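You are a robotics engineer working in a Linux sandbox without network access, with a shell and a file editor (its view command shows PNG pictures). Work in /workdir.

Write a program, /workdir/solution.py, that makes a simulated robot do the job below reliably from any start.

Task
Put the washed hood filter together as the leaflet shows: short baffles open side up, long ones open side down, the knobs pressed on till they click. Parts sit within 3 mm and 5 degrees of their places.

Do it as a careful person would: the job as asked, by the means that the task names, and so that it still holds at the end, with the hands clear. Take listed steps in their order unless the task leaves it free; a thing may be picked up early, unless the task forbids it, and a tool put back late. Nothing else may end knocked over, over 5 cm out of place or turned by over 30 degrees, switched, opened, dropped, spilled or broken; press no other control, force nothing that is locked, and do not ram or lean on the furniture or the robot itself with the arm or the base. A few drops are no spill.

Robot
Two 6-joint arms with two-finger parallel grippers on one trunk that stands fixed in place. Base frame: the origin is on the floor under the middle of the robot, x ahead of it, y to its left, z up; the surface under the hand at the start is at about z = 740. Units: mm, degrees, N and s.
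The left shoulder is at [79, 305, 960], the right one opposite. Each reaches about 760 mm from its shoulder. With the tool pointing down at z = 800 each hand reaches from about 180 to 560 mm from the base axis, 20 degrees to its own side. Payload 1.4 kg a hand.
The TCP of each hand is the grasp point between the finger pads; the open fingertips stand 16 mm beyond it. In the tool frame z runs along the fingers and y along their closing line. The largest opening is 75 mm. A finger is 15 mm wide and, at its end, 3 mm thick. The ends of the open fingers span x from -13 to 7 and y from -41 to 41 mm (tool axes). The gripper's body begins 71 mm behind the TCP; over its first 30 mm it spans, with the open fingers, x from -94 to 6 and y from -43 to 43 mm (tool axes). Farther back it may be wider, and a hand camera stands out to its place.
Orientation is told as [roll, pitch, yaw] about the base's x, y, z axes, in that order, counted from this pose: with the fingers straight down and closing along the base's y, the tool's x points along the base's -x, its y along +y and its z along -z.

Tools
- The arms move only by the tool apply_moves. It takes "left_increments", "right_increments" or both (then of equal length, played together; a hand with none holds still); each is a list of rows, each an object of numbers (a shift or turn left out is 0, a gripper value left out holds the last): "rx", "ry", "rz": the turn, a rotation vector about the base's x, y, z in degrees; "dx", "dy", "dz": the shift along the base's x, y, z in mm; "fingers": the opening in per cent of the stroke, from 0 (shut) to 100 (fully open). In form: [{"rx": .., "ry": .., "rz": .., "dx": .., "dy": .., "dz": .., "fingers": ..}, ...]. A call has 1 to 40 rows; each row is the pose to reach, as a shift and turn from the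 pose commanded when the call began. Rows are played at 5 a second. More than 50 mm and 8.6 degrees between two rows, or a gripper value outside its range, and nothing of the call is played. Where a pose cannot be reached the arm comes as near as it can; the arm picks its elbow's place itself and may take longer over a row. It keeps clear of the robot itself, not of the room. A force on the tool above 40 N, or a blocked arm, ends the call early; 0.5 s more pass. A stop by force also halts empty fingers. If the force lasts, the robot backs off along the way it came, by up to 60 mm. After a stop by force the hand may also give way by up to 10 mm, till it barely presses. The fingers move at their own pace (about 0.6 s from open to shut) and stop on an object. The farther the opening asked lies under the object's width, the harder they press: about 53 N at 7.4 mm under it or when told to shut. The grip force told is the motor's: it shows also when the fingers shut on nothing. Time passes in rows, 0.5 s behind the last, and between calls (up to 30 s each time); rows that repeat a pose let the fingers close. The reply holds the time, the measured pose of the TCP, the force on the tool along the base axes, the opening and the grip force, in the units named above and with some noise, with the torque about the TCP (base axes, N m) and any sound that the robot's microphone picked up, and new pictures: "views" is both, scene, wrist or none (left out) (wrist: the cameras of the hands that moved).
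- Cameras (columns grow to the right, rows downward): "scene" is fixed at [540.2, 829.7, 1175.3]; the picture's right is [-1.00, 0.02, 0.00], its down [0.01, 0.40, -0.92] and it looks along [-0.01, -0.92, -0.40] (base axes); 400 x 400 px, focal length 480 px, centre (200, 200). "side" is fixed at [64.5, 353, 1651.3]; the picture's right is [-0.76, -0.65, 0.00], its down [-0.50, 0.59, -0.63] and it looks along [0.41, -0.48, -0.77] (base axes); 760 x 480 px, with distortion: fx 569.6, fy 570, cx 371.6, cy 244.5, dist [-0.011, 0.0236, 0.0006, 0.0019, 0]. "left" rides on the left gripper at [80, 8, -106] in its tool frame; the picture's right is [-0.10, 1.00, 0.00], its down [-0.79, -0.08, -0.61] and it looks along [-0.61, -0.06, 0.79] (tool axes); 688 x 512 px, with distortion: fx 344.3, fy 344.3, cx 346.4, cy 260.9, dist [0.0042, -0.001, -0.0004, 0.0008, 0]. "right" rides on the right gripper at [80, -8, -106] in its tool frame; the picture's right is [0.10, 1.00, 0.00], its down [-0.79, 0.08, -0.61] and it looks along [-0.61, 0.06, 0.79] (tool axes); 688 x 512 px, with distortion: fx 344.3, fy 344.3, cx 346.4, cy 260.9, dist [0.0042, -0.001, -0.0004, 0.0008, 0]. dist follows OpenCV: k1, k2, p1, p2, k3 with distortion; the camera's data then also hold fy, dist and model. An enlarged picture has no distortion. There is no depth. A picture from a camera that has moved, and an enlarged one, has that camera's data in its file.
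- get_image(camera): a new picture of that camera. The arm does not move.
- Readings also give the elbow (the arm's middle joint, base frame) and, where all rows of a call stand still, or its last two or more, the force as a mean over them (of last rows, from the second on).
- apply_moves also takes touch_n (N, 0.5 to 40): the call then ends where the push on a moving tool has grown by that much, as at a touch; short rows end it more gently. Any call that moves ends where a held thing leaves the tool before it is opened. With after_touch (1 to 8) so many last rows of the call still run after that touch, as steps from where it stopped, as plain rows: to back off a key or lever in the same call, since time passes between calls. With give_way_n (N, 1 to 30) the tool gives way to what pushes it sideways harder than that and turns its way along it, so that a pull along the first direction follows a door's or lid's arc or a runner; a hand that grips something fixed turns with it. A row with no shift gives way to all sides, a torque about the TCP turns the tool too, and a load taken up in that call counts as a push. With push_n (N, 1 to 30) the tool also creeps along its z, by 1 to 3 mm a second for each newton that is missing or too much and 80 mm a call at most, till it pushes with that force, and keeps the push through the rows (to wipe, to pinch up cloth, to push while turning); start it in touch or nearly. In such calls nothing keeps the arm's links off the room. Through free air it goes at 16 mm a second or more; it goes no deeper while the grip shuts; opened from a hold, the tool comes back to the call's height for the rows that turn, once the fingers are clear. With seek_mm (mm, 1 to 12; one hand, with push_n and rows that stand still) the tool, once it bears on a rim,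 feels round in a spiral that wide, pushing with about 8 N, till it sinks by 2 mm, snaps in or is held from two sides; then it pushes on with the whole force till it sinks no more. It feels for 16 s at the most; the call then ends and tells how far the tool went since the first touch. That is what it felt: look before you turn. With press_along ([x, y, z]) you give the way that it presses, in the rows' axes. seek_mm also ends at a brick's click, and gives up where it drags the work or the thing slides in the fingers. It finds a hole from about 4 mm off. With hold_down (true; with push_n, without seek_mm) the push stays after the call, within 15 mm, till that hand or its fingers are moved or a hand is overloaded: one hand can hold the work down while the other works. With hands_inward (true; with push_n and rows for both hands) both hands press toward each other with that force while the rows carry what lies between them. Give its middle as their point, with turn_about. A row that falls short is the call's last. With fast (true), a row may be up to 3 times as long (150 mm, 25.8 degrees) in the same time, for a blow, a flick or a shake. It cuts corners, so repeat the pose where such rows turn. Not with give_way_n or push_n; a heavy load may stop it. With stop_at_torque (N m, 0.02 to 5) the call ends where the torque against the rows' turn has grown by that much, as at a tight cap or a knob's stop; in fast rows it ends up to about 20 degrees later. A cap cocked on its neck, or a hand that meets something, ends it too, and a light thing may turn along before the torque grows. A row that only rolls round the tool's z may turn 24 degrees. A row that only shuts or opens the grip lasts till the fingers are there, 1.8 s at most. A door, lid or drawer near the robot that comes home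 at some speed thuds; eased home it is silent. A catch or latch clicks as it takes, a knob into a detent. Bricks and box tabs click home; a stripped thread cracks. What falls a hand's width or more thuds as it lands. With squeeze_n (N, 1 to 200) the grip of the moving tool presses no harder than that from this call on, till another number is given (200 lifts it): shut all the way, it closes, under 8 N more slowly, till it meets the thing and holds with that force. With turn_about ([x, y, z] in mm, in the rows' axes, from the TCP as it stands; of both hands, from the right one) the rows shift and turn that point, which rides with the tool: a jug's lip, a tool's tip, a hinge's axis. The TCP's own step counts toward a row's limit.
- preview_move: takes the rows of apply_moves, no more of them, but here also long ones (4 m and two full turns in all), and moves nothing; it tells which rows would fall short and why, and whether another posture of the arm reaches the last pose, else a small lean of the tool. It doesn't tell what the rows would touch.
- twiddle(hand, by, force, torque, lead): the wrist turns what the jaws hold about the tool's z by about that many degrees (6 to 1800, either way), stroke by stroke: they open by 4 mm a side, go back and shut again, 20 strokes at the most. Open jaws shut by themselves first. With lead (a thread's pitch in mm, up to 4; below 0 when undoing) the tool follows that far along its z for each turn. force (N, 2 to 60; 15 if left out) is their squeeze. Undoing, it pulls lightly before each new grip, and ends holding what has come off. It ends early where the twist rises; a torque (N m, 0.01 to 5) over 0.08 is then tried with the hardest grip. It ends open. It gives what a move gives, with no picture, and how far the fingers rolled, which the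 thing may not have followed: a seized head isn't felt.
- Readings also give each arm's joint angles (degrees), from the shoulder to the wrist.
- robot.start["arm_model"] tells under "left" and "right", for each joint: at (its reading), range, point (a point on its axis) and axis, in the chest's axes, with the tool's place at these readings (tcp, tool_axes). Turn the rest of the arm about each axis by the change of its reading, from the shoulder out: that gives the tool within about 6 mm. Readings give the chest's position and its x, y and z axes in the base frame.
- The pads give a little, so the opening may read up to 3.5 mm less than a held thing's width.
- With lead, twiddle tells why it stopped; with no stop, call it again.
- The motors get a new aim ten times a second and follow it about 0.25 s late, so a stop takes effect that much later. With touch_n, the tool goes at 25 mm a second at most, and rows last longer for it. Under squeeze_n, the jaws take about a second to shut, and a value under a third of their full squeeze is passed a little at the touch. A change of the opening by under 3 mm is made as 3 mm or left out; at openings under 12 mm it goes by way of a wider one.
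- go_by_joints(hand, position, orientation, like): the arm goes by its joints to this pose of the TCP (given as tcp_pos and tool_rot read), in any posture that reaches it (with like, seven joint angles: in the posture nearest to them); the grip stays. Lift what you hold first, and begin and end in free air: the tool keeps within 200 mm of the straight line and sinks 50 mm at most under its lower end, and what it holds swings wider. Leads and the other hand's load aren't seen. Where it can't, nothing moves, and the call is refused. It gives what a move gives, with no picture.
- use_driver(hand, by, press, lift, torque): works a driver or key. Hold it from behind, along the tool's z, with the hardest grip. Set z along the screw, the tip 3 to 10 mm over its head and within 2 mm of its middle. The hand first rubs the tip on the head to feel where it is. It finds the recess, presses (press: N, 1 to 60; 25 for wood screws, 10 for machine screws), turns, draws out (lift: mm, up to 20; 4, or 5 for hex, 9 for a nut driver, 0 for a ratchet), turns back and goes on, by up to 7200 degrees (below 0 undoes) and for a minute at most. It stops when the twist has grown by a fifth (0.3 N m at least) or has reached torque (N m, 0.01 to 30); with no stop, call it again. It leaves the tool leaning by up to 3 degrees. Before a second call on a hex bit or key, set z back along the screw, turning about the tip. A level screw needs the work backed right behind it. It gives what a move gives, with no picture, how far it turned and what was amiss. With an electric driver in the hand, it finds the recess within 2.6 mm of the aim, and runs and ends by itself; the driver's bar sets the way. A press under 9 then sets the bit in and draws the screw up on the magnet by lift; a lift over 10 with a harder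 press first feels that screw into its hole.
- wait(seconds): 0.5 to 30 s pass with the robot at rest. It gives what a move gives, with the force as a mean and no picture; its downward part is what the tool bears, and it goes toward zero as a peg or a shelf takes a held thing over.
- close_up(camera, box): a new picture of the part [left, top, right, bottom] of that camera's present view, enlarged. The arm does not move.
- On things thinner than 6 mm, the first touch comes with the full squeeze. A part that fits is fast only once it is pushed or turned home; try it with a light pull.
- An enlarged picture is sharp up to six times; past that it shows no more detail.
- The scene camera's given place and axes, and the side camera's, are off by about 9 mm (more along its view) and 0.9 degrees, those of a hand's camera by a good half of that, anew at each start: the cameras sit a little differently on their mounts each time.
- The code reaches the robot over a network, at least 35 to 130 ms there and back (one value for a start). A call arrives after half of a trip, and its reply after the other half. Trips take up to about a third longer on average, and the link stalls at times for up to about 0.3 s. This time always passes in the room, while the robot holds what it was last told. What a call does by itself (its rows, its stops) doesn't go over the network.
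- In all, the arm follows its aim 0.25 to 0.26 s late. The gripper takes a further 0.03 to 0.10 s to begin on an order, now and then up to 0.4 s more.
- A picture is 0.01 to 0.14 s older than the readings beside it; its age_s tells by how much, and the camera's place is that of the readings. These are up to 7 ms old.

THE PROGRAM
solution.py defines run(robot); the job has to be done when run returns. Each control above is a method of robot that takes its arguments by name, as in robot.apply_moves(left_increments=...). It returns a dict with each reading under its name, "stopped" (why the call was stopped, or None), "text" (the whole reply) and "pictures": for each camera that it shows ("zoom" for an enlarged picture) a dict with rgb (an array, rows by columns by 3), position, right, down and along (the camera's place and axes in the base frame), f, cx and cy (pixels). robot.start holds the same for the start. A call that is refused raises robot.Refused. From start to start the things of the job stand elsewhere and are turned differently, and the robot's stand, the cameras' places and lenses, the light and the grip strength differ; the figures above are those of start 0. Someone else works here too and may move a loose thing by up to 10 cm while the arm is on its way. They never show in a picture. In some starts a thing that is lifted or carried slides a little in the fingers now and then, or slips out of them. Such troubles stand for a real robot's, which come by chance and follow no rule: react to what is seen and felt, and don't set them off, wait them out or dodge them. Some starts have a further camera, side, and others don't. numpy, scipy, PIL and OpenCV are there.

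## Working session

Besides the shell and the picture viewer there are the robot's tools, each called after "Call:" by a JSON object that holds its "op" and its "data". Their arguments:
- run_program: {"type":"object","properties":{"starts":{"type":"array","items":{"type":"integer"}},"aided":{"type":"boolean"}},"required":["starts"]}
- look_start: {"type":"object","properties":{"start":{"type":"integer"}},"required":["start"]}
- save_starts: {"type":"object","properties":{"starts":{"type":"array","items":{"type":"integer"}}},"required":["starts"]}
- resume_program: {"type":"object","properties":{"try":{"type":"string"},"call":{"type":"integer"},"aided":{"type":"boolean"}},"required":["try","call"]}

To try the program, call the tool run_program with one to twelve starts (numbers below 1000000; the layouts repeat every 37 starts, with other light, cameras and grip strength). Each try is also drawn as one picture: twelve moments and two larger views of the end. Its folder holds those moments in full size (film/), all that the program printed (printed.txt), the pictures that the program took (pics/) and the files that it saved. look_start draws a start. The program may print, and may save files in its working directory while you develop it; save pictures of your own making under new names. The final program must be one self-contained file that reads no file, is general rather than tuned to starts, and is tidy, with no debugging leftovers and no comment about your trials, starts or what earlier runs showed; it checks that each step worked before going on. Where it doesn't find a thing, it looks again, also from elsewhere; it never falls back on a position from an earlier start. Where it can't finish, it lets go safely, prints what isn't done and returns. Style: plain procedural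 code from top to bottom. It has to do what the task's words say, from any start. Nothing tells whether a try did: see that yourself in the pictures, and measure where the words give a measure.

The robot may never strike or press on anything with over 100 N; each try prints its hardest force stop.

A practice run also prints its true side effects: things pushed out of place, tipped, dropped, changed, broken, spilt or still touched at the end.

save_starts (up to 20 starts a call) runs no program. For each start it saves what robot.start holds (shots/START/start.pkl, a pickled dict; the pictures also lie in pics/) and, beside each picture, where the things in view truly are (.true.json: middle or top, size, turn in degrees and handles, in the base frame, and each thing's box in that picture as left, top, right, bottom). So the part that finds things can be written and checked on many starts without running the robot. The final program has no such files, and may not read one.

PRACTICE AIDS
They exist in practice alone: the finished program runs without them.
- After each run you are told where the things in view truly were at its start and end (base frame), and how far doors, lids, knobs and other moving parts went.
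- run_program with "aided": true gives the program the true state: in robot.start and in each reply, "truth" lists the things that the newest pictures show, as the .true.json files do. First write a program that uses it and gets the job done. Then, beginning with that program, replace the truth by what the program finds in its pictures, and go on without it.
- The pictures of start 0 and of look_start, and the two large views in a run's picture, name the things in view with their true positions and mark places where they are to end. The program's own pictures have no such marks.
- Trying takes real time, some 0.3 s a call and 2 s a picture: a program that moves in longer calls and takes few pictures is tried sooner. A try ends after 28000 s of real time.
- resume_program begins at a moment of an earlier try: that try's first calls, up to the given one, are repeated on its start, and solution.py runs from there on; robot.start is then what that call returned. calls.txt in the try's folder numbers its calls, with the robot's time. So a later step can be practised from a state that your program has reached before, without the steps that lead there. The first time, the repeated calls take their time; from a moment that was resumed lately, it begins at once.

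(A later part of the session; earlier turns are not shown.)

```bash
cd /workdir; cat src/d_job.py
```

```text
# ---------------------------------------------------------------- looking round

def look_at(job, hand, point, distance=300, facing=0.3):
    park(job, OTHER[hand])
    travel(job, hand, view_pose(job, hand, np.array([*point[:2], REST_Z + 10]), distance, facing), 75)
    shot = photo(job, hand)
    shot.has_frame = not job.frame.lost and track(job, shot, job.frame)
    return shot


def look_twice(job, shot, thing):
    """Where the picture may show a lost part, looks at that spot from another side, too."""
    options = candidates(job, shot, thing)
    if options:
        x, y, _ = middle(options[0].pose, thing)
        second = look_at(job, shot.hand, (x, y + (60 if y > shot.eye[1, 3] else -60)), 260, 0)
        find_again(job, thing, [(shot, options), (second, candidates(job, second, thing))])


def search(job, thing, near, hands=HANDS):
    """Looks for a thing that is not where it was expected, from near to far."""
    hands = [hand for hand in hands if not held_by(job, hand)]
    points = sorted(((x, y) for x in (330, 450, 570, 680) for y in range(-510, 600, 170)), key=lambda p: norm(p - near[:2]))
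    views = [(hand, near) for hand in sorted(hands, key=lambda hand: -SIDE[hand] * near[1]) if SIDE[hand] * near[1] > -150]
    views += [(hand, point) for point in points for hand in hands if SIDE[hand] * point[1] >= 0]
    for hand, point in views:
        shot = look_at(job, hand, point)
        if thing is job.frame:
            find_frame(job, shot)
        elif thing.pose is None:
            enter_parts(job, shot)
        else:
            look_twice(job, shot, thing)
        if not thing.lost:
            return True
    return False


def survey(job):
    """Finds the frame, learns both arms' errors from it, and finds the parts. Gives what it misses."""
    frame = job.frame
    for hand in HANDS:
        if frame.lost or not look_at(job, hand, frame.pose[:3, 3], 330).has_frame:
            frame.lost = True
            if not search(job, frame, np.array([550, 40]) if frame.pose is None else frame.pose[:3, 3], [hand]):
                return [frame]
        x, y = frame.pose[:2, 3]
        look_at(job, hand, (x, y), 230, 1)
        enter_parts(job, look_at(job, hand, (x - 210, y), 320))
        for ahead in (390, 500, 610):
            beside = [t.pose[1, 3] for t in known(job) if t.kind in ("short", "long") and (t.pose[1, 3] - y) * SIDE[hand] > 0]
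            enter_parts(job, look_at(job, hand, (ahead, np.mean(beside or [y + 350 * SIDE[hand]])), 320))
    for _ in job.things:
        for thing in [thing for thing in job.things if thing.lost][:1]:
            others = [other.pose[:3, 3] for other in known(job) if other.kind == thing.kind]
            if not search(job, thing, np.mean(others or [frame.pose[:3, 3]], axis=0)):
                return [thing]
    for thing in job.things:
        thing.home = thing.pose
    return [thing for thing in job.things if thing.lost]


def sight(job, hand, thing):
    """Finds a lying thing again from close by, or else gives it up as lost."""
    shot = photo(job, hand)
    if thing is not job.frame:
        track(job, shot, job.frame)
    if not track(job, shot, thing):
        lose(job, thing)
    return not thing.lost


def sits(job, thing, place):
    """Whether a part is seen to be in its place."""
    T = inv(job.frame.pose @ place) @ where(job, thing)
    return (np.abs(T[:3, 3]) < (3.2, 3.2, 3.8)).all() and (np.abs(T[1:3, 0]) < 0.04).all() and T[2, 2] > 0.985


# ---------------------------------------------------------------- handling parts

def approach(job, thing, plan, opening):
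    """Brings the open fingers to the planned pose at a thing, looking twice on the way."""
    hand = plan.hand
    park(job, OTHER[hand])
    travel(job, hand, raised(drawn_back(where(job, thing) @ plan.grasp, 20), 30), opening)
    for distance in (20, 0):
        doubt(job, thing, (2, 2, 0.3, 0.3, 0.3, 0.5))
        if not sight(job, hand, thing):
            return False
        settle(job, hand, drawn_back(where(job, thing) @ plan.grasp, distance), 1.5, 3)
    return True


def holds(job, plan):
    width = job.reply[plan.hand + "_width"]
    return width > 0.3 and abs(width + 1 - plan.width) < 4


def let_go(job, thing, plan):
    """Opens the fingers a little and draws them back, to where the camera sees the part."""
    hand = plan.hand
    set_fingers(job, hand, plan.width + FREE_GAP[thing.kind])
    out = drawn_back(tool(job, hand), 22 if tool(job, hand)[2, 2] < -0.35 else 90)
    back = -35 * np.r_[(out @ job.arms[hand].mount)[:2, 2], 0] * (thing.kind != "bar")
    move(job, hand, straight(tool(job, hand), out) + [raised(out, 18), at_safe_height(job, hand, pose(back) @ raised(out, 18))])


def pick(job, thing, plan):
    if not approach(job, thing, plan, plan.width + PICK_GAP[thing.kind]):
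        return False
    set_fingers(job, plan.hand, 0)
    if not holds(job, plan):
        job.arms[plan.hand].misses.append(where(job, thing) @ plan.grasp)
        let_go(job, thing, plan)
        refute(job, thing)
        return False
    missed = between(plan.grasp, inv(where(job, thing)) @ tool(job, plan.hand)) * (1, 0, 1, 0, 1, 0)
    suppose(job, thing, inv(plan.hold @ twist(missed)), (3, 1, 2.5, 1.5, 3, 1.2), plan.hand)
    return True


def line_up(job, thing, plan, goal, height, eyes):
    """Brings the held part this high over its goal, which is given in the frame's axes.

    False if the frame is not seen.
    """
    blind = 0
    for _ in range(6):
        shots = [photo(job, eye) for eye in eyes]
        if not any([track(job, shot, job.frame) for shot in shots]):
            blind += 1
            if blind == 3:
                return False
            doubt(job, job.frame, (4, 4, 0, 0, 0, 1.5))
        elif not any([track(job, shot, thing) for shot in shots]):
            doubt(job, thing, SLID)
        else:
            target = within_reach(job, thing, raised(job.frame.pose @ goal, height))
            off = between(target, where(job, thing))
            if norm(off[:2]) < 1.2 and -1.5 < off[2] < 5 and abs(off[5]) * thing.form.high[0] < 70 and norm(off[3:5]) < 2.5:
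                break
            settle(job, plan.hand, raised(target, np.clip(off[2] - 1, 0, 2.5)) @ inv(thing.pose), 1.1, 2)
            doubt(job, thing, (0.3, 0, 0.3, 0, 0.3, 0))
        if not holds(job, plan):
            break
    return True


def outward(hand, T):
    way = np.r_[T[:2, 3] - shoulder(hand)[:2], 0]
    return way / norm(way)


def height_over(job, hand, T):
    return tool(job, hand)[2, 3] - T[2, 3]


def feel_in(job, hand, T, distances):
    """Slides the held part out and back under a light push, until it has sunk to about the tool pose T."""
    for distance in distances:
        if height_over(job, hand, T) < 4.5:
            break
        beside = pose(distance * outward(hand, T)) @ raised(T, height_over(job, hand, T))
        move(job, hand, straight(tool(job, hand), beside, 2.5), force=(0, 0, -4))


def lower(job, hand, T, distances=()):
    """Lowers the tool to T, feeling round where something bars the way. False if it stays too high."""
    move(job, hand, straight(tool(job, hand), T, 5))
    if height_over(job, hand, T) < 2:
        return True
    if height_over(job, hand, T) < 9:
        bear_down(job, hand, 3)
    feel_in(job, hand, T, distances)
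    down = height_over(job, hand, T) < 4.5
    bear_down(job, hand, 0)
    return down


def press_on(job, hand, T, back):
    """Feels the held knob onto its stud, beginning this far back, and presses ever harder till it clicks."""
    settle(job, hand, pose(-back * outward(hand, T)) @ raised(T, 11), 1, 3)
    job.heard = ""
    feel_in(job, hand, T, (*np.arange(-back, 7, 4.3), 8.5, -4, -11, -3.5, 1, 5))
    for newtons in range(8, 30, 4):
        off = (tool(job, hand) - T)[:3, 3]
        if "snap" in job.heard or norm(off[:2]) > 12 or not -12 < off[2] < 4.5:
            break
        bear_down(job, hand, newtons)
    bear_down(job, hand, 0)
    return "snap" in job.heard


def put_in(job, thing, plan):
    """Sets the held part into the frame, trying again where it rides up on something. False if it won't go in."""
    hand, kind, goal = plan.hand, thing.kind, plan.goal
    height = (26 if kind in ("short", "long") else 42) - goal[2, 3]
    eyes = [hand, OTHER[hand]] if kind == "bar" else [hand]
    nearer = 1.2 * (kind in ("long", "bar"))
    inward = -1.4 * np.sign(goal[1, 3]) if kind == "short" and abs(goal[1, 3]) > 90 else 0
    for aside, back in ((0, 3.5), (0, 7), (-2, 4.5), (2, 4.5), (-1, 7), (1, 7)):
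        aimed = pose((-nearer, inward + aside, 0)) @ goal
        hover = tool_for(job, thing, raised(job.frame.pose @ aimed, height + 10))
        if norm((hover - tool(job, hand))[:2, 3]) > 20:
            travel(job, hand, hover)
            if kind == "bar" and holds(job, plan):
                ends = apply(job.frame.pose @ goal, [(x, 0, 15) for x in (-110, 110)])
                travel(job, eyes[1], view_pose(job, eyes[1], max(ends, key=lambda p: p[1] * SIDE[eyes[1]]), 250, 1), 75)
        else:
            move(job, hand, straight(tool(job, hand), hover))
        if holds(job, plan) and not line_up(job, thing, plan, aimed, height, eyes):
            job.frame.lost = True
            if search(job, job.frame, job.frame.pose[:3, 3]):
                park(job, OTHER[hand])
                continue
            job.frame.lost = False
        if not holds(job, plan):
            return False
        seat = tool_for(job, thing, job.frame.pose @ aimed)
        if press_on(job, hand, seat, back) if kind == "knob" else lower(job, hand, seat, (-4, -9, -3, 2, 6)):
            thing.fast = kind == "knob"
            leave_in_frame(job, thing, plan, goal, eyes[-1])
            return True
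        doubt(job, thing, (1, 0.3, 1, 1, 2, 0.5))
        doubt(job, job.frame, (1, 1, 0, 0, 0, 0.3))
    return False


def leave_in_frame(job, thing, plan, T, eye):
    suppose(job, thing, T, (1.5, 1.5, 1.5, 2, 1.2, 0.7), "frame")
    doubt(job, job.frame, (1, 1, 0, 0, 0, 0.3))
    let_go(job, thing, plan)
    if not thing.fast:
        sight(job, eye, thing)
    park(job, OTHER[plan.hand])


def put_by(job, thing, plan, goal):
    """Sets the held part down beside the frame."""
    hand = plan.hand
    park(job, OTHER[hand])
    travel(job, hand, tool_for(job, thing, raised(goal, 15)))
    if holds(job, plan):
        shot = photo(job, hand)
        track(job, shot, job.frame)
        track(job, shot, thing)
        lower(job, hand, tool_for(job, thing, goal))
        suppose(job, thing, goal, (3, 3, 1, 1, 1, 2))
        let_go(job, thing, plan)
        if goal[2, 2] > 0.99:
            sight(job, hand, thing)
        else:
            lose(job, thing)


def carry(job, thing, plan):
    """Picks a part up and sets it down as planned. One that won't go in is put back, to be taken anew."""
    goal, plan.goal = plan.goal, inv(job.frame.pose) @ plan.goal
    if not pick(job, thing, plan):
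        return
    if not covers(job, job.frame, goal[:3, 3]):
        put_by(job, thing, plan, goal)
    elif not put_in(job, thing, plan) and holds(job, plan):
        if covers(job, job.frame, plan.start[:3, 3]):
            leave_in_frame(job, thing, plan, inv(job.frame.pose) @ where(job, thing), plan.hand)
        else:
            put_by(job, thing, plan, plan.start)
    if thing.holder in HANDS:
        lose(job, thing)


def drag(job, thing, plan):
    """Draws a thing nearer with the tips of the open fingers, pulling harder as long as it does not follow."""
    hand, distance, step = plan.hand, norm(plan.pull), 12 if thing is job.frame else 45
    if not approach(job, thing, plan, plan.opening):
        return
    start, way, gone, newtons = where(job, thing) @ plan.grasp, plan.pull / distance, 0, 0
    while gone < distance + 3 + newtons / 3 and newtons < 30:
        goal = pose(way * min(gone + step, distance + 12 + newtons / 3)) @ start
        move(job, hand, straight(tool(job, hand), goal), force=newtons * way if newtons else None)
        before, gone = gone, max(gone, (tool(job, hand) - start)[:3, 3] @ way)
        newtons += 4 * (gone - before < 4)
    bear_down(job, hand, 0)
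    move(job, hand, straight(tool(job, hand), raised(pose(-4 * way) @ tool(job, hand), 50)))
    thing.pose = pose(way * max(gone - 6 - newtons / 3, 0)) @ thing.pose
    lose(job, thing)


# ---------------------------------------------------------------- the job

def fill(job, kind, place):
    """Brings a part of this kind to the place. True once it is seen to sit there."""
    loose = [thing for thing in job.things if thing.kind == kind and thing.place is None]
    thing = min(loose, key=lambda t: where(job, t)[0, 3] - 1000 * covers(job, job.frame, where(job, t)[:3, 3]))
    for _ in range(14):
        if thing.lost and not search(job, thing, thing.pose[:3, 3]):
            return False
        if thing.fast if kind == "knob" else sits(job, thing, place):
            suppose(job, thing, inv(job.frame.pose) @ where(job, thing), (1, 1, 1, 1, 1, 0.5), "frame")
            thing.place = place
            return True
        plan = next_step(job, thing, place)
        if plan.price == np.inf:
            refute(job, thing)
        elif plan.goal is None:
            drag(job, thing, plan)
        else:
            carry(job, thing, plan)
    return False


def review(job, kind):
    """Looks whether all parts of this kind still sit in their places; those that do not are given up as lost."""
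    doubtful = [thing for thing in job.things if thing.kind == kind and not thing.fast]
    for hand in sorted(HANDS, key=lambda hand: norm(tool(job, hand)[:2, 3] - job.frame.pose[:2, 3])):
        if doubtful:
            shot = look_at(job, hand, job.frame.pose[:3, 3], 270)
            doubtful = [thing for thing in doubtful if not (track(job, shot, thing) and sits(job, thing, thing.place))]
    for thing in doubtful:
        lose(job, thing)
    return not doubtful


def assemble(job):
    """Does the leaflet's steps in their order. Gives what could not be done, or None."""
    for thing in survey(job):
        return f"a part ({thing.kind}) was not found, so nothing is assembled"
    for _ in range(3):
        plan = frame_drag_plan(job)
        if not plan.pull.any():
            break
        drag(job, job.frame, plan)
        if not search(job, job.frame, job.frame.pose[:3, 3]):
            return "the frame was not found again, so nothing is assembled"
    for kind, places in PLACES.items():
        parts = [thing for thing in job.things if thing.kind == kind]
        supply = np.mean([thing.home[:3, 3] for thing in parts], axis=0)
        for _ in range(3):
            for place in sorted(places, key=lambda P: -norm((job.frame.pose @ P)[:3, 3] - supply)):
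                if not any(thing.place is place for thing in parts) and not fill(job, kind, place):
                    return f"a part ({kind}) could not be put in its place; the steps after it are left undone"
            if review(job, kind):
                break
    return None


def run(robot):
    job = begin(robot)
    trouble = assemble(job)
    for hand in HANDS:
        park(job, hand)
    print(f"Not done: {trouble}." if trouble else "The filter is assembled.")
```

```bash
cd /workdir; cat src/c_motion.py
```

```text
# ---------------------------------------------------------------- moving

BODY = hand_solids(75)[2:] + [solid(apply(pose((86, 0, -114), (0, -37, 0)), box(-14, 14, -22, 22, -14, 14).points))]
BODY_POINTS = np.vstack([s.points for s in BODY])
BALLS = np.array([(0, 0, -15, 65), (-45, 0, -80, 65), (-44, 0, -160, 55), (-44, 0, -230, 50), (80, 0, -110, 40)])
STAND = (168, 835)   # the robot's own body reaches this far ahead, up to this height
TIP_POINTS = np.array([(x, y, 16) for x in (-6.5, 6.5) for y in (-20, 20)])


def row_for(start, T, opening):
    names = ("dx", "dy", "dz", "rx", "ry", "rz")
    row = dict(zip(names, map(float, np.r_[T[:3, 3] - start[:3, 3], turn_of(T @ inv(start))])))
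    return row if opening is None else dict(row, fingers=opening / 0.75)


def send(job, hand, rows):
    job.reply = listen(job, job.robot.apply_moves(**{hand + "_increments": rows}))
    if job.reply["stopped"]:
        job.arms[hand].command, job.arms[hand].slack = joints(job, hand), 0
    return not job.reply["stopped"]


def move(job, hand, poses, opening=None, force=None):
    """Goes through these true poses. False if it was stopped.

    Each joint's command leads it by its friction (slack) and by what else it was last seen to trail (trim).
    With a force, the command lies so far beyond the poses that the tool exerts that force on what it touches.
    """
    arm = job.arms[hand]
    if force is None:
        arm.trim = np.clip(arm.command - arm.slack - joints(job, hand), -1.8, 1.8)
    path = [arm.command - arm.slack - arm.trim]
    for T in poses:
        q = aim(job, hand, T)
        q = np.clip(q if force is None else q + yielding(hand, q, force), LOWEST, HIGHEST)
        way = [forward(hand, p) for p in np.linspace(path[-1], q, 5)]
        steps = np.array([between(A, B) for A, B in zip(way, way[1:])])
        count = 4 * max(norm(steps[:, :3], axis=1).max() / 32, norm(steps[:, 3:], axis=1).max() / 5.8)
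        path += list(np.linspace(path[-1], q, int(count) + 2)[1:])
    for first in range(1, len(path), 40):
        start, rows = forward(hand, arm.command), []
        for before, q in zip(path[first - 1:], path[first:first + 40]):
            arm.slack = np.clip(arm.slack + 4 * (q - before), -FRICTION, FRICTION)
            arm.command = q + arm.slack + arm.trim
            rows.append(row_for(start, forward(hand, arm.command), opening))
        if not send(job, hand, rows):
            return False
    return True


def bear_down(job, hand, newtons):
    """Presses straight down where the tool is; with no newtons, takes all pressure off."""
    move(job, hand, [tool(job, hand)], force=(0, 0, -newtons))


def straight(A, B, step=10):
    d = between(A, B)
    count = int(norm(d[:3]) / step) + 1
    return [A @ twist(d * (i + 1) / count) for i in range(count)]


def settle(job, hand, T, tolerance, tries=4):
    """Moves straight to T and corrects until the readings agree. False if it was stopped."""
    for _ in range(tries):
        off = between(T, tool(job, hand))
        size = norm(off * (1, 1, 1, 1.5, 1.5, 1.5))
        if size < tolerance:
            break
        if not move(job, hand, straight(tool(job, hand), T @ twist(off * min(0.4, 0.7 / size)))):
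            return False
    return True


def set_fingers(job, hand, opening):
    send(job, hand, [{"fingers": opening / 0.75}] * 2)


def held_by(job, hand):
    return next((thing for thing in known(job) if thing.holder == hand), None)


def drawn_back(T, distance):
    return T @ pose((0, 0, -distance))


def at_safe_height(job, hand, T):
    """T, raised until the hand and its load pass over the frame and all that stands on it."""
    thing, points = held_by(job, hand), [BODY_POINTS, TIP_POINTS]
    if thing:
        points.append(apply(thing.pose, thing.form.corners))
    safe = REST_Z + 60 + 22 * any(other.kind == "bar" and other.holder == "frame" for other in job.things)
    return raised(T, max(0, safe - apply(T, np.vstack(points))[:, 2].min()))


def travel(job, hand, T, opening=None):
    """Goes up, over everything on the table, and down to T. There, in free air, the trim begins anew."""
    arm, start = job.arms[hand], tool(job, hand)
    over = [at_safe_height(job, hand, P) for P in (start, T)]
    way = [at_safe_height(job, hand, tool(job, hand, q)) for q in np.linspace(*(aim(job, hand, P) for P in over), 5)]
    move(job, hand, straight(start, over[0], 25) + way + straight(over[1], T, 20), opening)
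    arm.command, arm.trim = joints(job, hand) + arm.slack, 0


def park(job, hand):
    T = pose((300, 380 * SIDE[hand], 930)) @ leaning(10)
    if norm(between(tool(job, hand), T)) > 90:
        travel(job, hand, T)


# ---------------------------------------------------------------- choosing poses

def cheapest(options):
    return min(options, key=lambda option: option.price)


def clearance(q):
    return np.minimum(q - LOWEST, HIGHEST - q)


def strain(job, hand, T):
    """How near a pose takes an arm to the ends of its joints; infinite beyond them and at the robot's stand."""
    beyond = np.maximum(apply(T, BALLS[:, :3])[:, ::2] - STAND, 0)
    if clearance(joints_for(hand, T)).min() < -6 or (norm(beyond, axis=1) < BALLS[:, 3]).any():
        return np.inf
    margin = clearance(aim(job, hand, T))
    return np.sum((12 / margin) ** 2) if margin.min() > 2.5 else np.inf


def within_reach(job, thing, T):
    """The pose T of a held part, tilted as little as need be for the arm to reach it, and no lower."""
    for lean in sorted(range(-14, 15), key=abs):
        P = pose(T[:3, 3], lean * job.frame.pose[:3, 1]) @ pose(-T[:3, 3]) @ T
        P = raised(P, apply(T, thing.form.corners)[:, 2].min() - apply(P, thing.form.corners)[:, 2].min())
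        if clearance(aim(job, thing.holder, P @ inv(thing.pose))).min() > 0.5:
            return P
    return T


def tool_for(job, thing, T):
    return within_reach(job, thing, T) @ inv(thing.pose)


def obstacles(job, but, T):
    """Points on the other things near T."""
    points = np.vstack([apply(where(job, thing), thing.form.points) for thing in known(job) if thing is not but])
    distance = norm(points - T[:3, 3], axis=1)
    return np.vstack([points[:1], points[::2][distance[::2] < 90], points[::5][distance[::5] < 260]])


def crowding(T, points, fingers):
    """A price for how close the gripper at T comes to the table and to these points."""
    local = apply(inv(T), points)
    room = min(apply(T, BODY_POINTS)[:, 2].min() - REST_Z - 6, -depth_in(BODY, local).max())
    return (np.inf if room < 3 else (6 / room) ** 2) + 6 * np.clip(depth_in(fingers, local).max() + 1, 0, 5)


def gap(A, B):
    """About how far apart two grippers are."""
    a, b = apply(A, BALLS[:, :3]), apply(B, BALLS[:, :3])
    return (norm(a[:, None] - b, axis=2) - BALLS[:, 3] - BALLS[:, 3:]).min()


def view_pose(job, hand, point, distance, facing=0.3):
    """A pose from which the hand's camera sees the point clear of the fingers and of the other hand.

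    The hand faces straight ahead (0), away from its shoulder (1), or in between.
    """
    x, y, _ = point - shoulder(hand)
    options, other = [], tool(job, OTHER[hand])
    for lean in range(-20, 45, 5):
        for more in (0, 40, 80, 130):
            for share in (facing, 1):
                T = spin(z=share * np.degrees(np.arctan2(y, x))) @ leaning(lean)
                T[:3, 3] = point - apply(T @ job.arms[hand].mount, (distance + more) * np.array([0, -0.29, 0.96]))
                T = at_safe_height(job, hand, T)
                price = min(strain(job, hand, T), 99 - lean) + (lean + 20) / 30 + more / 20 + 3 * share
                options.append(Record(price=price + max(0, 45 - gap(T, other)), pose=T))
    return cheapest(options).pose


PICK_GAP = {"short": 20.5, "long": 17, "bar": 22, "knob": 20}   # how much wider than a part the fingers come down
FREE_GAP = {"short": 11.5, "long": 8, "bar": 14, "knob": 14}    # and how much wider they open to let go


def tip_depth(lean):
    """How far the fingers' lowest corner lies under the TCP."""
    return 16 * np.cos(np.radians(lean)) + 6.5 * np.abs(np.sin(np.radians(lean)))


def pinch(price, width, point, roll, lean, depth):
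    """A grasp, in a part's axes, whose fingertips reach this deep beyond the point."""
    return Record(price=price, width=width, pose=drawn_back(pose(point, (roll, 0, 0)) @ leaning(lean), 16 - depth))


def grasps(kind):
    """The ways to hold a part that lies the right way up."""
    if kind == "knob":
        return [pinch(0.03 * abs(lean - 20), 22, (0, 0, 14), 0, lean, 9) for lean in (10, 20, 30, 38, 44, 49, 54)]
    if kind == "bar":
        return [pinch((roll / 50) ** 2 + abs(lean - 10) / 25 + abs(x) / 15, 5.6, (x, 0, 33.5), roll, lean, 9)
                for roll in (-60, -52, -42, -28, 0, 28, 42, 52, 60) for lean in (-20, -5, 10, 25) for x in (-20, 0, 20)]
    sides = [(1.4, -16.2), (1.4, 16.2)] if kind == "short" else [(33.7, 0)]
    return [pinch(abs(lean - 15) / 30 + abs(x + 25) / 30, width,
                  (x - 11 * np.sin(np.radians(lean)), y, 4 + tip_depth(lean)), 0, lean, 16)
            for lean in (0, 10, 20, 28, 35, 40) for x in (0, -25, -40, -50) for width, y in sides]


def righting_grasps(kind, upended):
    """The ways to hold a part that leans or lies on its side; a baffle on its back is taken by its end."""
    if kind == "knob":
        return [pinch(1 - depth / 6, 21, (0, 0, 12), 0, lean, depth) for lean in range(-165, 181, 15) for depth in (3, 6)]
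    half, _, height = SHAPES[kind].high
    if kind == "bar":
        return [pinch(abs(lean) / 30, 5.5, (0, 0, 2.75), roll, lean, 2) for roll in (-90, 90) for lean in (-15, 0, 15, 30)]
    if upended:
        return [pinch(0, 33.7, (half - 22, 0, height / 2), 180, lean, 0) for lean in (-32, -27, -22, -15)]
    return [pinch(abs(lean) / 30, width, (0, 0, height / 2), roll, lean, 0)
            for width, roll in ((height, -90), (33.7, 0), (height, 90)) for lean in (-15, 0, 15, 30)]


def likenesses(kind):
    """The turns that leave a part looking the same."""
    return [spin(z=angle) for angle in range(0, 360, 15 if kind == "knob" else 180)]


def reaches(job, hand, thing, T, options, spare):
    """For each grasp: the price of holding the part at T, and the best way round for it."""
    points, result = obstacles(job, thing, T), []
    floor = np.clip(apply(T, thing.form.corners)[:, 2].min(), REST_Z - 4, REST_Z) + 1
    swept = {width: [solid(np.vstack([a.points, b.points])) for a, b in zip(finger_solids(width), finger_solids(width + spare))]
             for width in {grasp.width for grasp in options}}
    for grasp in options:
        best, fingers = (np.inf, T), swept[grasp.width]
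        tips = np.vstack([finger.points for finger in fingers])
        for turned in (T @ S for S in likenesses(thing.kind)):
            hold = turned @ grasp.pose
            price = strain(job, hand, hold) if apply(hold, tips)[:, 2].min() > floor else np.inf
            if price < best[0]:
                price = max(price, strain(job, hand, raised(hold, 45))) + crowding(hold, points, fingers)
                price += 5 * sum(norm(between(hold, missed)) < 14 for missed in job.arms[hand].misses)
                best = min(best, (price, turned), key=lambda option: option[0])
        result.append(best)
    return result


def carry_plan(hand, start, options, picks, drops, extra=0):
    """The cheapest grasp with which a hand takes a part at start and sets it down. Extra is paid on top."""
    prices = [grasp.price + pick[0] + drop[0] for grasp, pick, drop in zip(options, picks, drops)]
    i = int(np.argmin(prices))
    return Record(price=prices[i] + extra, hand=hand, width=options[i].width, hold=options[i].pose,
                  grasp=inv(start) @ picks[i][1] @ options[i].pose, start=picks[i][1], goal=drops[i][1])


def rests(job, thing, place):
    """Free spots where one hand can leave a part for the other."""
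    if thing.kind in ("short", "long"):
        spots = [job.frame.pose @ P for P in PLACES[thing.kind] if P is not place and abs(P[1, 3]) < 90]
        others = [other for other in known(job) if other.kind == thing.kind]
    else:
        spots = [bar.home @ pose((x, 0, 0)) for bar in job.things if bar.kind == "bar"
                 for x in ((-60, 0, 60) if thing.kind == "knob" else (0,))]
        others = [other for other in known(job) if other is not job.frame]
    return [T for T in spots if not any(covers(job, other, T[:3, 3]) for other in others if other is not thing)]


def route(job, thing, start, place):
    """The first leg of the cheapest way from start to the place, priced as a whole."""
    options, narrow = grasps(thing.kind), FREE_GAP[thing.kind]
    picks = {hand: reaches(job, hand, thing, start, options, PICK_GAP[thing.kind] - 4) for hand in HANDS}
    drops = {hand: reaches(job, hand, thing, job.frame.pose @ place, options, narrow) for hand in HANDS}
    plans = [carry_plan(hand, start, options, picks[hand], drops[hand]) for hand in HANDS]
    if cheapest(plans).price > 5:
        for rest in rests(job, thing, place):
            stops = {hand: reaches(job, hand, thing, rest, options, narrow) for hand in HANDS}
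            onward = min(carry_plan(hand, rest, options, stops[hand], drops[hand]).price for hand in HANDS)
            plans += [carry_plan(hand, start, options, picks[hand], stops[hand], 2 + onward) for hand in HANDS]
    return cheapest(plans)


def righting_turns(kind, upended):
    """How a part may be turned when it is let go, each with a price: so that it falls upright, or else onto its side."""
    if kind == "knob":
        return ([(0, pose())] + [(2, spin(z=yaw) @ spin(y=25)) for yaw in (-50, 0, 50)]
                + [(7, turn) for turn in TIPPED[kind][:-1:2]])
    if not upended:
        return [(abs(roll) / 15, spin(x=roll)) for roll in range(-45, 46, 15)]
    return [(pitch / 20, spin(z=yaw) @ spin(y=pitch)) for pitch in (55, 63, 70, 76) for yaw in range(0, 360, 30)]


def righting_plan(job, thing):
    """The cheapest way to take a tipped part and set it down on a free spot.

    The fingers may come somewhat askew: as they close, they roll the part into line with them.
    """
    kind, start = thing.kind, where(job, thing)
    upended, centre, plans = start[2, 2] < -0.7, middle(start, thing), []
    options, turns = righting_grasps(kind, upended), righting_turns(kind, upended)
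    spots = [(5, levelled(start, thing))] * (not covers(job, job.frame, centre, 30))
    spots += [(2 if other.kind == kind else 5, other.home) for other in job.things
              if depth_in(thing.form.solids, apply(inv(other.home), obstacles(job, thing, other.home))).max() < -6
              and other is not job.frame]
    axis = pose((0, 0, 2.75 if kind == "bar" else 6.4))
    for hand in HANDS:
        for askew in (0,) if kind == "knob" else (0, -15, 15, -30, 30):
            picks = reaches(job, hand, thing, start @ axis @ spin(x=askew) @ inv(axis), options, FREE_GAP[kind])
            usable = sorted(range(len(options)), key=lambda i: picks[i][0])[:max(1, sum(pick[0] < 30 for pick in picks))]
            held, picks = [options[i] for i in usable], [picks[i] for i in usable]
            for (price, T), (more, turn) in product(spots, turns):
                drops = reaches(job, hand, thing, raised(T, 1) @ lying(kind, turn), held, FREE_GAP[kind] / 2)
                across = max(0, -SIDE[hand] * T[1, 3])
                plans.append(carry_plan(hand, start, held, picks, drops, price + more + abs(askew) / 8 + across / 30))
    return cheapest(plans)


def hook_plan(job, thing, start, wall, opening):
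    """The cheapest way to reach with the tips of the open fingers behind a wall that lies across start."""
    points, hooks = obstacles(job, thing, start), []
    for hand in HANDS:
        for lean in (20, 30, 36, 42, 46):
            T = start @ pose((wall + 6 + 8 * np.tan(np.radians(lean)), 0, 5)) @ leaning(lean) @ pose((-6.5, 0, -16))
            hooks.append(Record(price=strain(job, hand, T) + crowding(T, points, finger_solids(opening)) + lean / 40,
                                hand=hand, grasp=inv(where(job, thing)) @ T, opening=opening, goal=None))
    return cheapest(hooks)


def drag_plan(job, thing, place):
    """The cheapest way to draw a far baffle nearer and bring it to the place from there."""
    level = thing.pose if thing.pose[2, 2] > 0.97 else levelled(thing.pose, thing)
    start = max((level @ spin(z=90) @ S for S in likenesses(thing.kind)), key=lambda T: T[0, 0])
    hollow = thing.pose[2, 2] * (1 if thing.kind == "short" else -1) > 0.97
    plan = hook_plan(job, thing, start, -15.5 if hollow else 17, 72)
    pulls = [-distance * np.r_[start[:2, 0], 0] for distance in (40, 70, 100, 130)]
    prices = [route(job, thing, pose(pull) @ level, place).price + norm(pull) / 60 for pull in pulls]
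    plan.price, plan.pull = min(plan.price, 50) + min(prices) + 2, pulls[int(np.argmin(prices))]
    return plan


def next_step(job, thing, place):
    """The cheapest way to get a part on toward its place: carried, set upright first, or drawn nearer first."""
    start = where(job, thing)
    upright = start[2, 2] > 0.7
    plan = route(job, thing, start, place) if upright else Record(price=np.inf)
    if plan.price > 6 and start[2, 2] < 0.97:
        plan = cheapest([plan, righting_plan(job, thing)])
    if plan.price > (8 if upright else 25) and thing.kind in WEB and not covers(job, job.frame, start[:3, 3]):
        plan = cheapest([plan, drag_plan(job, thing, place)])
    return plan


def frame_drag_plan(job):
    """How to draw the frame a little nearer, by its teeth, where the arms do not reach every stud."""
    def hardest(T):
        return max(min(strain(job, hand, T @ place @ S @ grasp.pose) for hand in HANDS
                       for S in likenesses("knob") for grasp in grasps("knob")[:-1]) for place in PLACES["knob"])

    start = max((job.frame.pose @ S for S in likenesses("frame")), key=lambda T: T[0, 0])
    plan = hook_plan(job, job.frame, start, -66.1, PITCH - 3)
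    drawn = norm((job.frame.pose - job.frame.home)[:2, 3])
    distance = min((d for d in (0, 10, 20, 30) if d == 0 or d + drawn < 31),
                   key=lambda d: min(hardest(start @ pose((5 - d, 0, 0))), 100 - d) + (d + 5 * (d > 0)) / 5)
    plan.pull = -distance * np.r_[start[:2, 0], 0]
    return plan
```

```bash
cd /workdir; cat src/a_geometry.py
```

```text
"""Puts the hood filter together: short baffles, long baffles, clamp bars, knobs.

The hand cameras fit edge models of the frame and the parts. A Kalman filter turns these fits into
the poses of the things and into a correction of each arm's readings. Parts that one arm cannot
carry all the way are set down where the other arm reaches them. Units: mm, degrees, N.
"""
from itertools import product
from types import SimpleNamespace as Record

import cv2
import numpy as np
from numpy.linalg import inv, norm
from scipy.spatial import ConvexHull

HANDS = ("left", "right")
SIDE = {"left": 1, "right": -1}
OTHER = {"left": "right", "right": "left"}
REST_Z = 744.0      # things on the trays and on the mat stand at this height
PITCH = 52.06       # from one baffle to the next
STUD_X, STUD_Y = 88.7, 132.2
WEB = {"short": 0, "long": 11.45}   # the height at which a baffle's flat side begins


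# ---------------------------------------------------------------- poses

def pose(shift=(0, 0, 0), turn=(0, 0, 0)):
    T = np.eye(4)
    T[:3, :3] = cv2.Rodrigues(np.radians(np.asarray(turn, float)))[0]
    T[:3, 3] = shift
    return T


def spin(x=0, y=0, z=0):
    return pose(turn=(x, y, z))


def twist(d):
    return pose(d[:3], d[3:])


def turn_of(R):
    return np.degrees(cv2.Rodrigues(np.ascontiguousarray(R[:3, :3]))[0].ravel())


def between(A, B):
    """Shift and turn from A to B, in the axes of A."""
    D = inv(A) @ B
    return np.r_[D[:3, 3], turn_of(D)]


def apply(T, points):
    return np.asarray(points, float) @ T[:3, :3].T + T[:3, 3]


def raised(T, height):
    return pose((0, 0, height)) @ T


def heading(T):
    return np.degrees(np.arctan2(T[1, 0], T[0, 0]))


def leaning(lean):
    """The tool pointing down, its fingers leaning toward +x and closing along y."""
    return spin(y=180 - lean)


# ---------------------------------------------------------------- shapes

def solid(points):
    """A convex body: its corners, its face planes, and its edges with the two face normals."""
    hull = ConvexHull(points)
    eq = hull.equations
    edges = [np.r_[hull.points[np.delete(corners, k)].ravel(), eq[i, :3], eq[j, :3]]
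             for i, corners in enumerate(hull.simplices) for k, j in enumerate(hull.neighbors[i])
             if j > i and eq[i, :3] @ eq[j, :3] < 0.99999]
    planes = eq[np.unique(np.round(eq, 4) + 0.0, axis=0, return_index=True)[1]]
    return Record(points=hull.points[hull.vertices], planes=planes, edges=np.array(edges))


def block(*layers):
    return solid([(x, y, z) for x0, x1, y0, y1, z in layers for x in (x0, x1) for y in (y0, y1)])


def box(x0, x1, y0, y1, z0, z1):
    return block((x0, x1, y0, y1, z0), (x0, x1, y0, y1, z1))


def circle(radius, z):
    a = np.arange(24) * np.pi / 12
    return np.c_[radius * np.cos(a), radius * np.sin(a), np.full(24, z)]


def lathe(T, *rings):
    return solid(apply(T, np.vstack([circle(radius, z) for radius, z in rings])))


def hole(x, radius, z):
    """The edges round the top of a hole."""
    a = circle(radius, z) + (x, 0, 0)
    b = np.roll(a, 1, axis=0)
    return np.c_[a, b, np.tile((0, 0, 1), (24, 1)), ((x, 0, z) - (a + b) / 2) / radius]


def depth_in(solids, points):
    """How deep each point lies in the nearest body; below zero outside."""
    return np.max([-(points @ s.planes[:, :3].T + s.planes[:, 3]).max(1) for s in solids], axis=0)


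def shape(solids, step, more_edges=(), shows=lambda points: True):
    """Bodies together with points spread along their outer edges."""
    edges = np.vstack([s.edges for s in solids] + list(more_edges))
    length = norm(edges[:, 3:6] - edges[:, :3], axis=1)
    count = np.ceil(length / step).astype(int)
    part = np.concatenate([(np.arange(n) + 0.5) / n for n in count])[:, None]
    edges, length, count = (np.repeat(a, count, axis=0) for a in (edges, length, count))
    run, n1, n2 = edges[:, 3:6] - edges[:, :3], edges[:, 6:9], edges[:, 9:]
    points = edges[:, :3] + part * run
    keep = (depth_in(solids, points + 0.2 * n1 - 0.1 * n2) < 0) & (depth_in(solids, points + 0.2 * n2 - 0.1 * n1) < 0)
    keep &= shows(points)
    corners = np.vstack([s.points for s in solids])
    return Record(solids=solids, points=points[keep], along=(run / length[:, None])[keep], n1=n1[keep], n2=n2[keep],
                  weight=np.minimum(1, length / count / (0.7 * step))[keep], corners=corners, high=corners.max(0))


def frame_shape():
    solids = []
    for s in (-1, 1):
        rail = (-79.4, 79.4, s * 121.8, s * 142)
        wall = (s * 97.3, s * 100.5, -122.1, 122.1)
        solids += [block((*rail, 0), (*rail, 14.8), (-79.4, 79.4, s * 123.7, s * 140.3, 18.3)),
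                   block((*wall, 0), (*wall, 16), (s * 98, s * 99.8, -122.1, 122.1, 19.2)),
                   box(s * 64.1, s * 98, -122.1, 122.1, 0, 3.5),
                   box(s * 81.3, s * 98, -122.1, 122.1, 1, 7.2)]
        for t in (-1, 1):
            solids += [box(s * 79.4, s * 100.5, t * 122.1, t * 142, 0, 22.7),
                       lathe(pose((s * STUD_X, t * STUD_Y, 0)), (2.95, 20), (2.95, 37), (1.95, 38))]
        for y in PITCH * np.arange(-1.5, 2):
            tooth = (s * 66.1, s * 81.1, y - 8.2, y + 8.2)
            seat = (s * 81.7, s * 97.5, y - 14.3, y + 14.3)
            solids += [block((*tooth, 1), (*tooth, 11.1), (s * 66.1, s * 81.1, y - 5.4, y + 5.4, 16)),
                       block((*seat, 2), (*seat, 17.1), (s * 82.7, s * 96, y - 11.9, y + 11.9, 21))]
    return shape(solids, 4)


def channel(half, web):
    """A baffle of this half length. A thin wall shows one edge."""
    solids = [box(-half, half, s * 15.5, s * 16.85, 0, 12.85) for s in (-1, 1)]
    solids.append(box(-half, half, -15.5, 15.5, web, web + 1.4))
    return shape(solids, 3, shows=lambda points: np.abs(np.abs(points[:, 1]) - 15.5) > 0.01)


def bar_shape():
    solids = [box(-141, 141, -8.85, 8.85, 0, 5.5),
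              lathe(pose((0, 0, 33.5), (0, 90, 0)), (2.8, -41), (2.8, 41))]
    solids += [lathe(pose((x, 0, 0)), (2.8, 4), (2.8, 29.5)) for x in (-45, 45)]
    return shape(solids, 3, [hole(x, 4, 5.5) for x in (-STUD_Y, STUD_Y)])


def finger_solids(width):
    """The outer ends of the fingers, in the tool's axes."""
    corners = [(6, 0, 16), (-6.5, 0, 16), (6, 1.9, 16), (-6.5, 1.9, 16),
               (6.5, 1.8, -40), (6.5, 15.4, -40), (-54.8, 1.8, -40), (-54.8, 1.9, -40)]
    return [solid([(x, s * (width / 2 + y), z) for x, y, z in corners]) for s in (-1, 1)]


def hand_solids(width):
    """A generous outline of the gripper, in the tool's axes."""
    corners = [(7, 0, 16), (-8, 0, 16), (7, 3, 16), (-8, 3, 16),
               (7, 0, -71), (7, 28, -71), (-94, 0, -71), (-94, 10, -71)]
    fingers = [solid([(x, s * (width / 2 + y), z) for x, y, z in corners]) for s in (-1, 1)]
    return fingers + [box(-94, 8, -55, 55, -105, -60), box(-80, -8, -36, 36, -240, -100)]


# Loose parts have their origin in the middle of their foot and their length along x.
SHAPES = {
    "frame": frame_shape(),
    "short": channel(80, WEB["short"]),
    "long": channel(95.5, WEB["long"]),
    "bar": bar_shape(),
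    "knob": shape([lathe(pose(), (8.75, 0), (8.75, 10.7)),
                   lathe(pose(), (8.75, 9.7), (10.3, 11.2), (11, 13), (11, 17.8), (5, 19.8))], 2),
}

# Where the parts belong, in the frame's axes and in the order of the leaflet.
PLACES = {
    "short": [pose((0, k * PITCH, 3.5)) for k in range(-2, 3)],
    "long": [pose((0, (k + 0.5) * PITCH, 9.6)) for k in range(-2, 2)],
    "bar": [pose((s * STUD_X, 0, 22.7), (0, 0, 90)) for s in (-1, 1)],
    "knob": [pose((s * STUD_X, t * STUD_Y, 28.2)) for s in (-1, 1) for t in (-1, 1)],
}

# The turns by which a fallen part comes to lie on its side or its back.
TIPPED = {
    "frame": [],
    "short": [spin(x=roll) for roll in (-90, 90, 180)],
    "long": [spin(x=roll) for roll in (-90, 90, 180)],
    "bar": [spin(x=roll) for roll in (-102, 102)],
    "knob": [spin(z=yaw) @ spin(y=79) for yaw in range(0, 360, 30)] + [spin(y=180)],
}


def lying(kind, turn):
    """The pose of a part that is turned like this and rests on the origin."""
    corners = apply(turn, SHAPES[kind].corners)
    return pose((*-(corners.min(0) + corners.max(0))[:2] / 2, -corners[:, 2].min())) @ turn


# ---------------------------------------------------------------- the arms

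LINKS = np.array([(0, 0, 0), (20, 0, 0), (0, 0, 264), (245, 0, 60), (74, 0, 0), (0, 0, 0)], float)
AXES = np.array([(0, 0, 1), (0, 1, 0), (0, 1, 0), (0, 1, 0), (0, 0, 1), (1, 0, 0)], float)
FLANGE = pose((166.4, 0, -44), (0, 90, 0))
FOREARM, FOREARM_BEND = np.hypot(245, 60), np.degrees(np.arctan2(245, 60))
LOWEST = np.array([-140, -88, 16 - FOREARM_BEND, -88, -88, -118])
HIGHEST = np.array([140, 118, 85, 88, 88, 118])
MASSES = [(1.4, (0, 0, 132)), (1.0, (122, 0, 30)), (0.45, (37, 0, 0)), (0.4, (35, 0, 0)), (0.8, (70, 0, 0))]
FRICTION = np.array([0.1, 0.38, 0.15, 0.1, 0.17, 0.16])   # a joint trails its command by this much
STIFFNESS = np.radians([80, 80, 80, 40, 10, 10])          # N m for each degree that it trails


def shoulder(hand):
    return np.array([60, 300 * SIDE[hand], 960.0])


def links(hand, q):
    frames = [pose(shoulder(hand))]
    for link, axis, angle in zip(LINKS, AXES, q):
        frames.append(frames[-1] @ pose(link, axis * angle))
    return frames[1:]


def forward(hand, q):
    return links(hand, q)[-1] @ FLANGE


def joints_for(hand, T, straightest=np.cos(np.radians(16))):
    """The joint angles for a tool pose. Out of reach, the arm stretches toward it as far as it may."""
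    wrist = T @ inv(FLANGE)
    x, y, z = wrist[:3, 3] - shoulder(hand)
    base = np.arctan2(y, x)
    R = spin(z=-np.degrees(base)) @ wrist
    pitch = np.arctan2(-R[2, 0], R[0, 0])
    out, up = np.hypot(x, y) - 20 - 74 * np.cos(pitch), z + 74 * np.sin(pitch)
    bend = np.arccos(np.clip((out ** 2 + up ** 2 - 264 ** 2 - FOREARM ** 2) / (528 * FOREARM), -1, straightest))
    upper = np.arctan2(out, up) - np.arctan2(FOREARM * np.sin(bend), 264 + FOREARM * np.cos(bend))
    elbow = bend - np.radians(FOREARM_BEND)
    return np.degrees([base, upper, elbow, pitch - upper - elbow,
                       np.arcsin(np.clip(R[1, 0], -1, 1)), np.arctan2(-R[1, 2], R[1, 1])])


def gravity_torques(hand, q):
    frames = links(hand, q)
    torques, mass, moment = np.zeros(6), 0, np.zeros(3)
    for j in range(5, 0, -1):
        kg, centre = MASSES[j - 1]
        mass, moment = mass + kg, moment + kg * apply(frames[j], centre)
        arm, axis = moment - mass * frames[j][:3, 3], frames[j][:3, :3] @ AXES[j]
        torques[j] = 0.0098 * (axis[1] * arm[0] - axis[0] * arm[1])
    return torques


def yielding(hand, q, force):
    """How far the soft joints give way while the tool exerts this force."""
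    tip = forward(hand, q)[:3, 3]
    torques = [np.cross(tip - T[:3, 3], force) @ T[:3, :3] @ axis for T, axis in zip(links(hand, q), AXES)]
    return np.array(torques) / 1000 / STIFFNESS


def read_tool(reply, hand):
    roll, pitch, yaw = reply[hand + "_tool_rot"]
    return pose(reply[hand + "_tcp_pos"], (0, 0, yaw)) @ spin(y=pitch) @ spin(x=roll) @ leaning(0)
```

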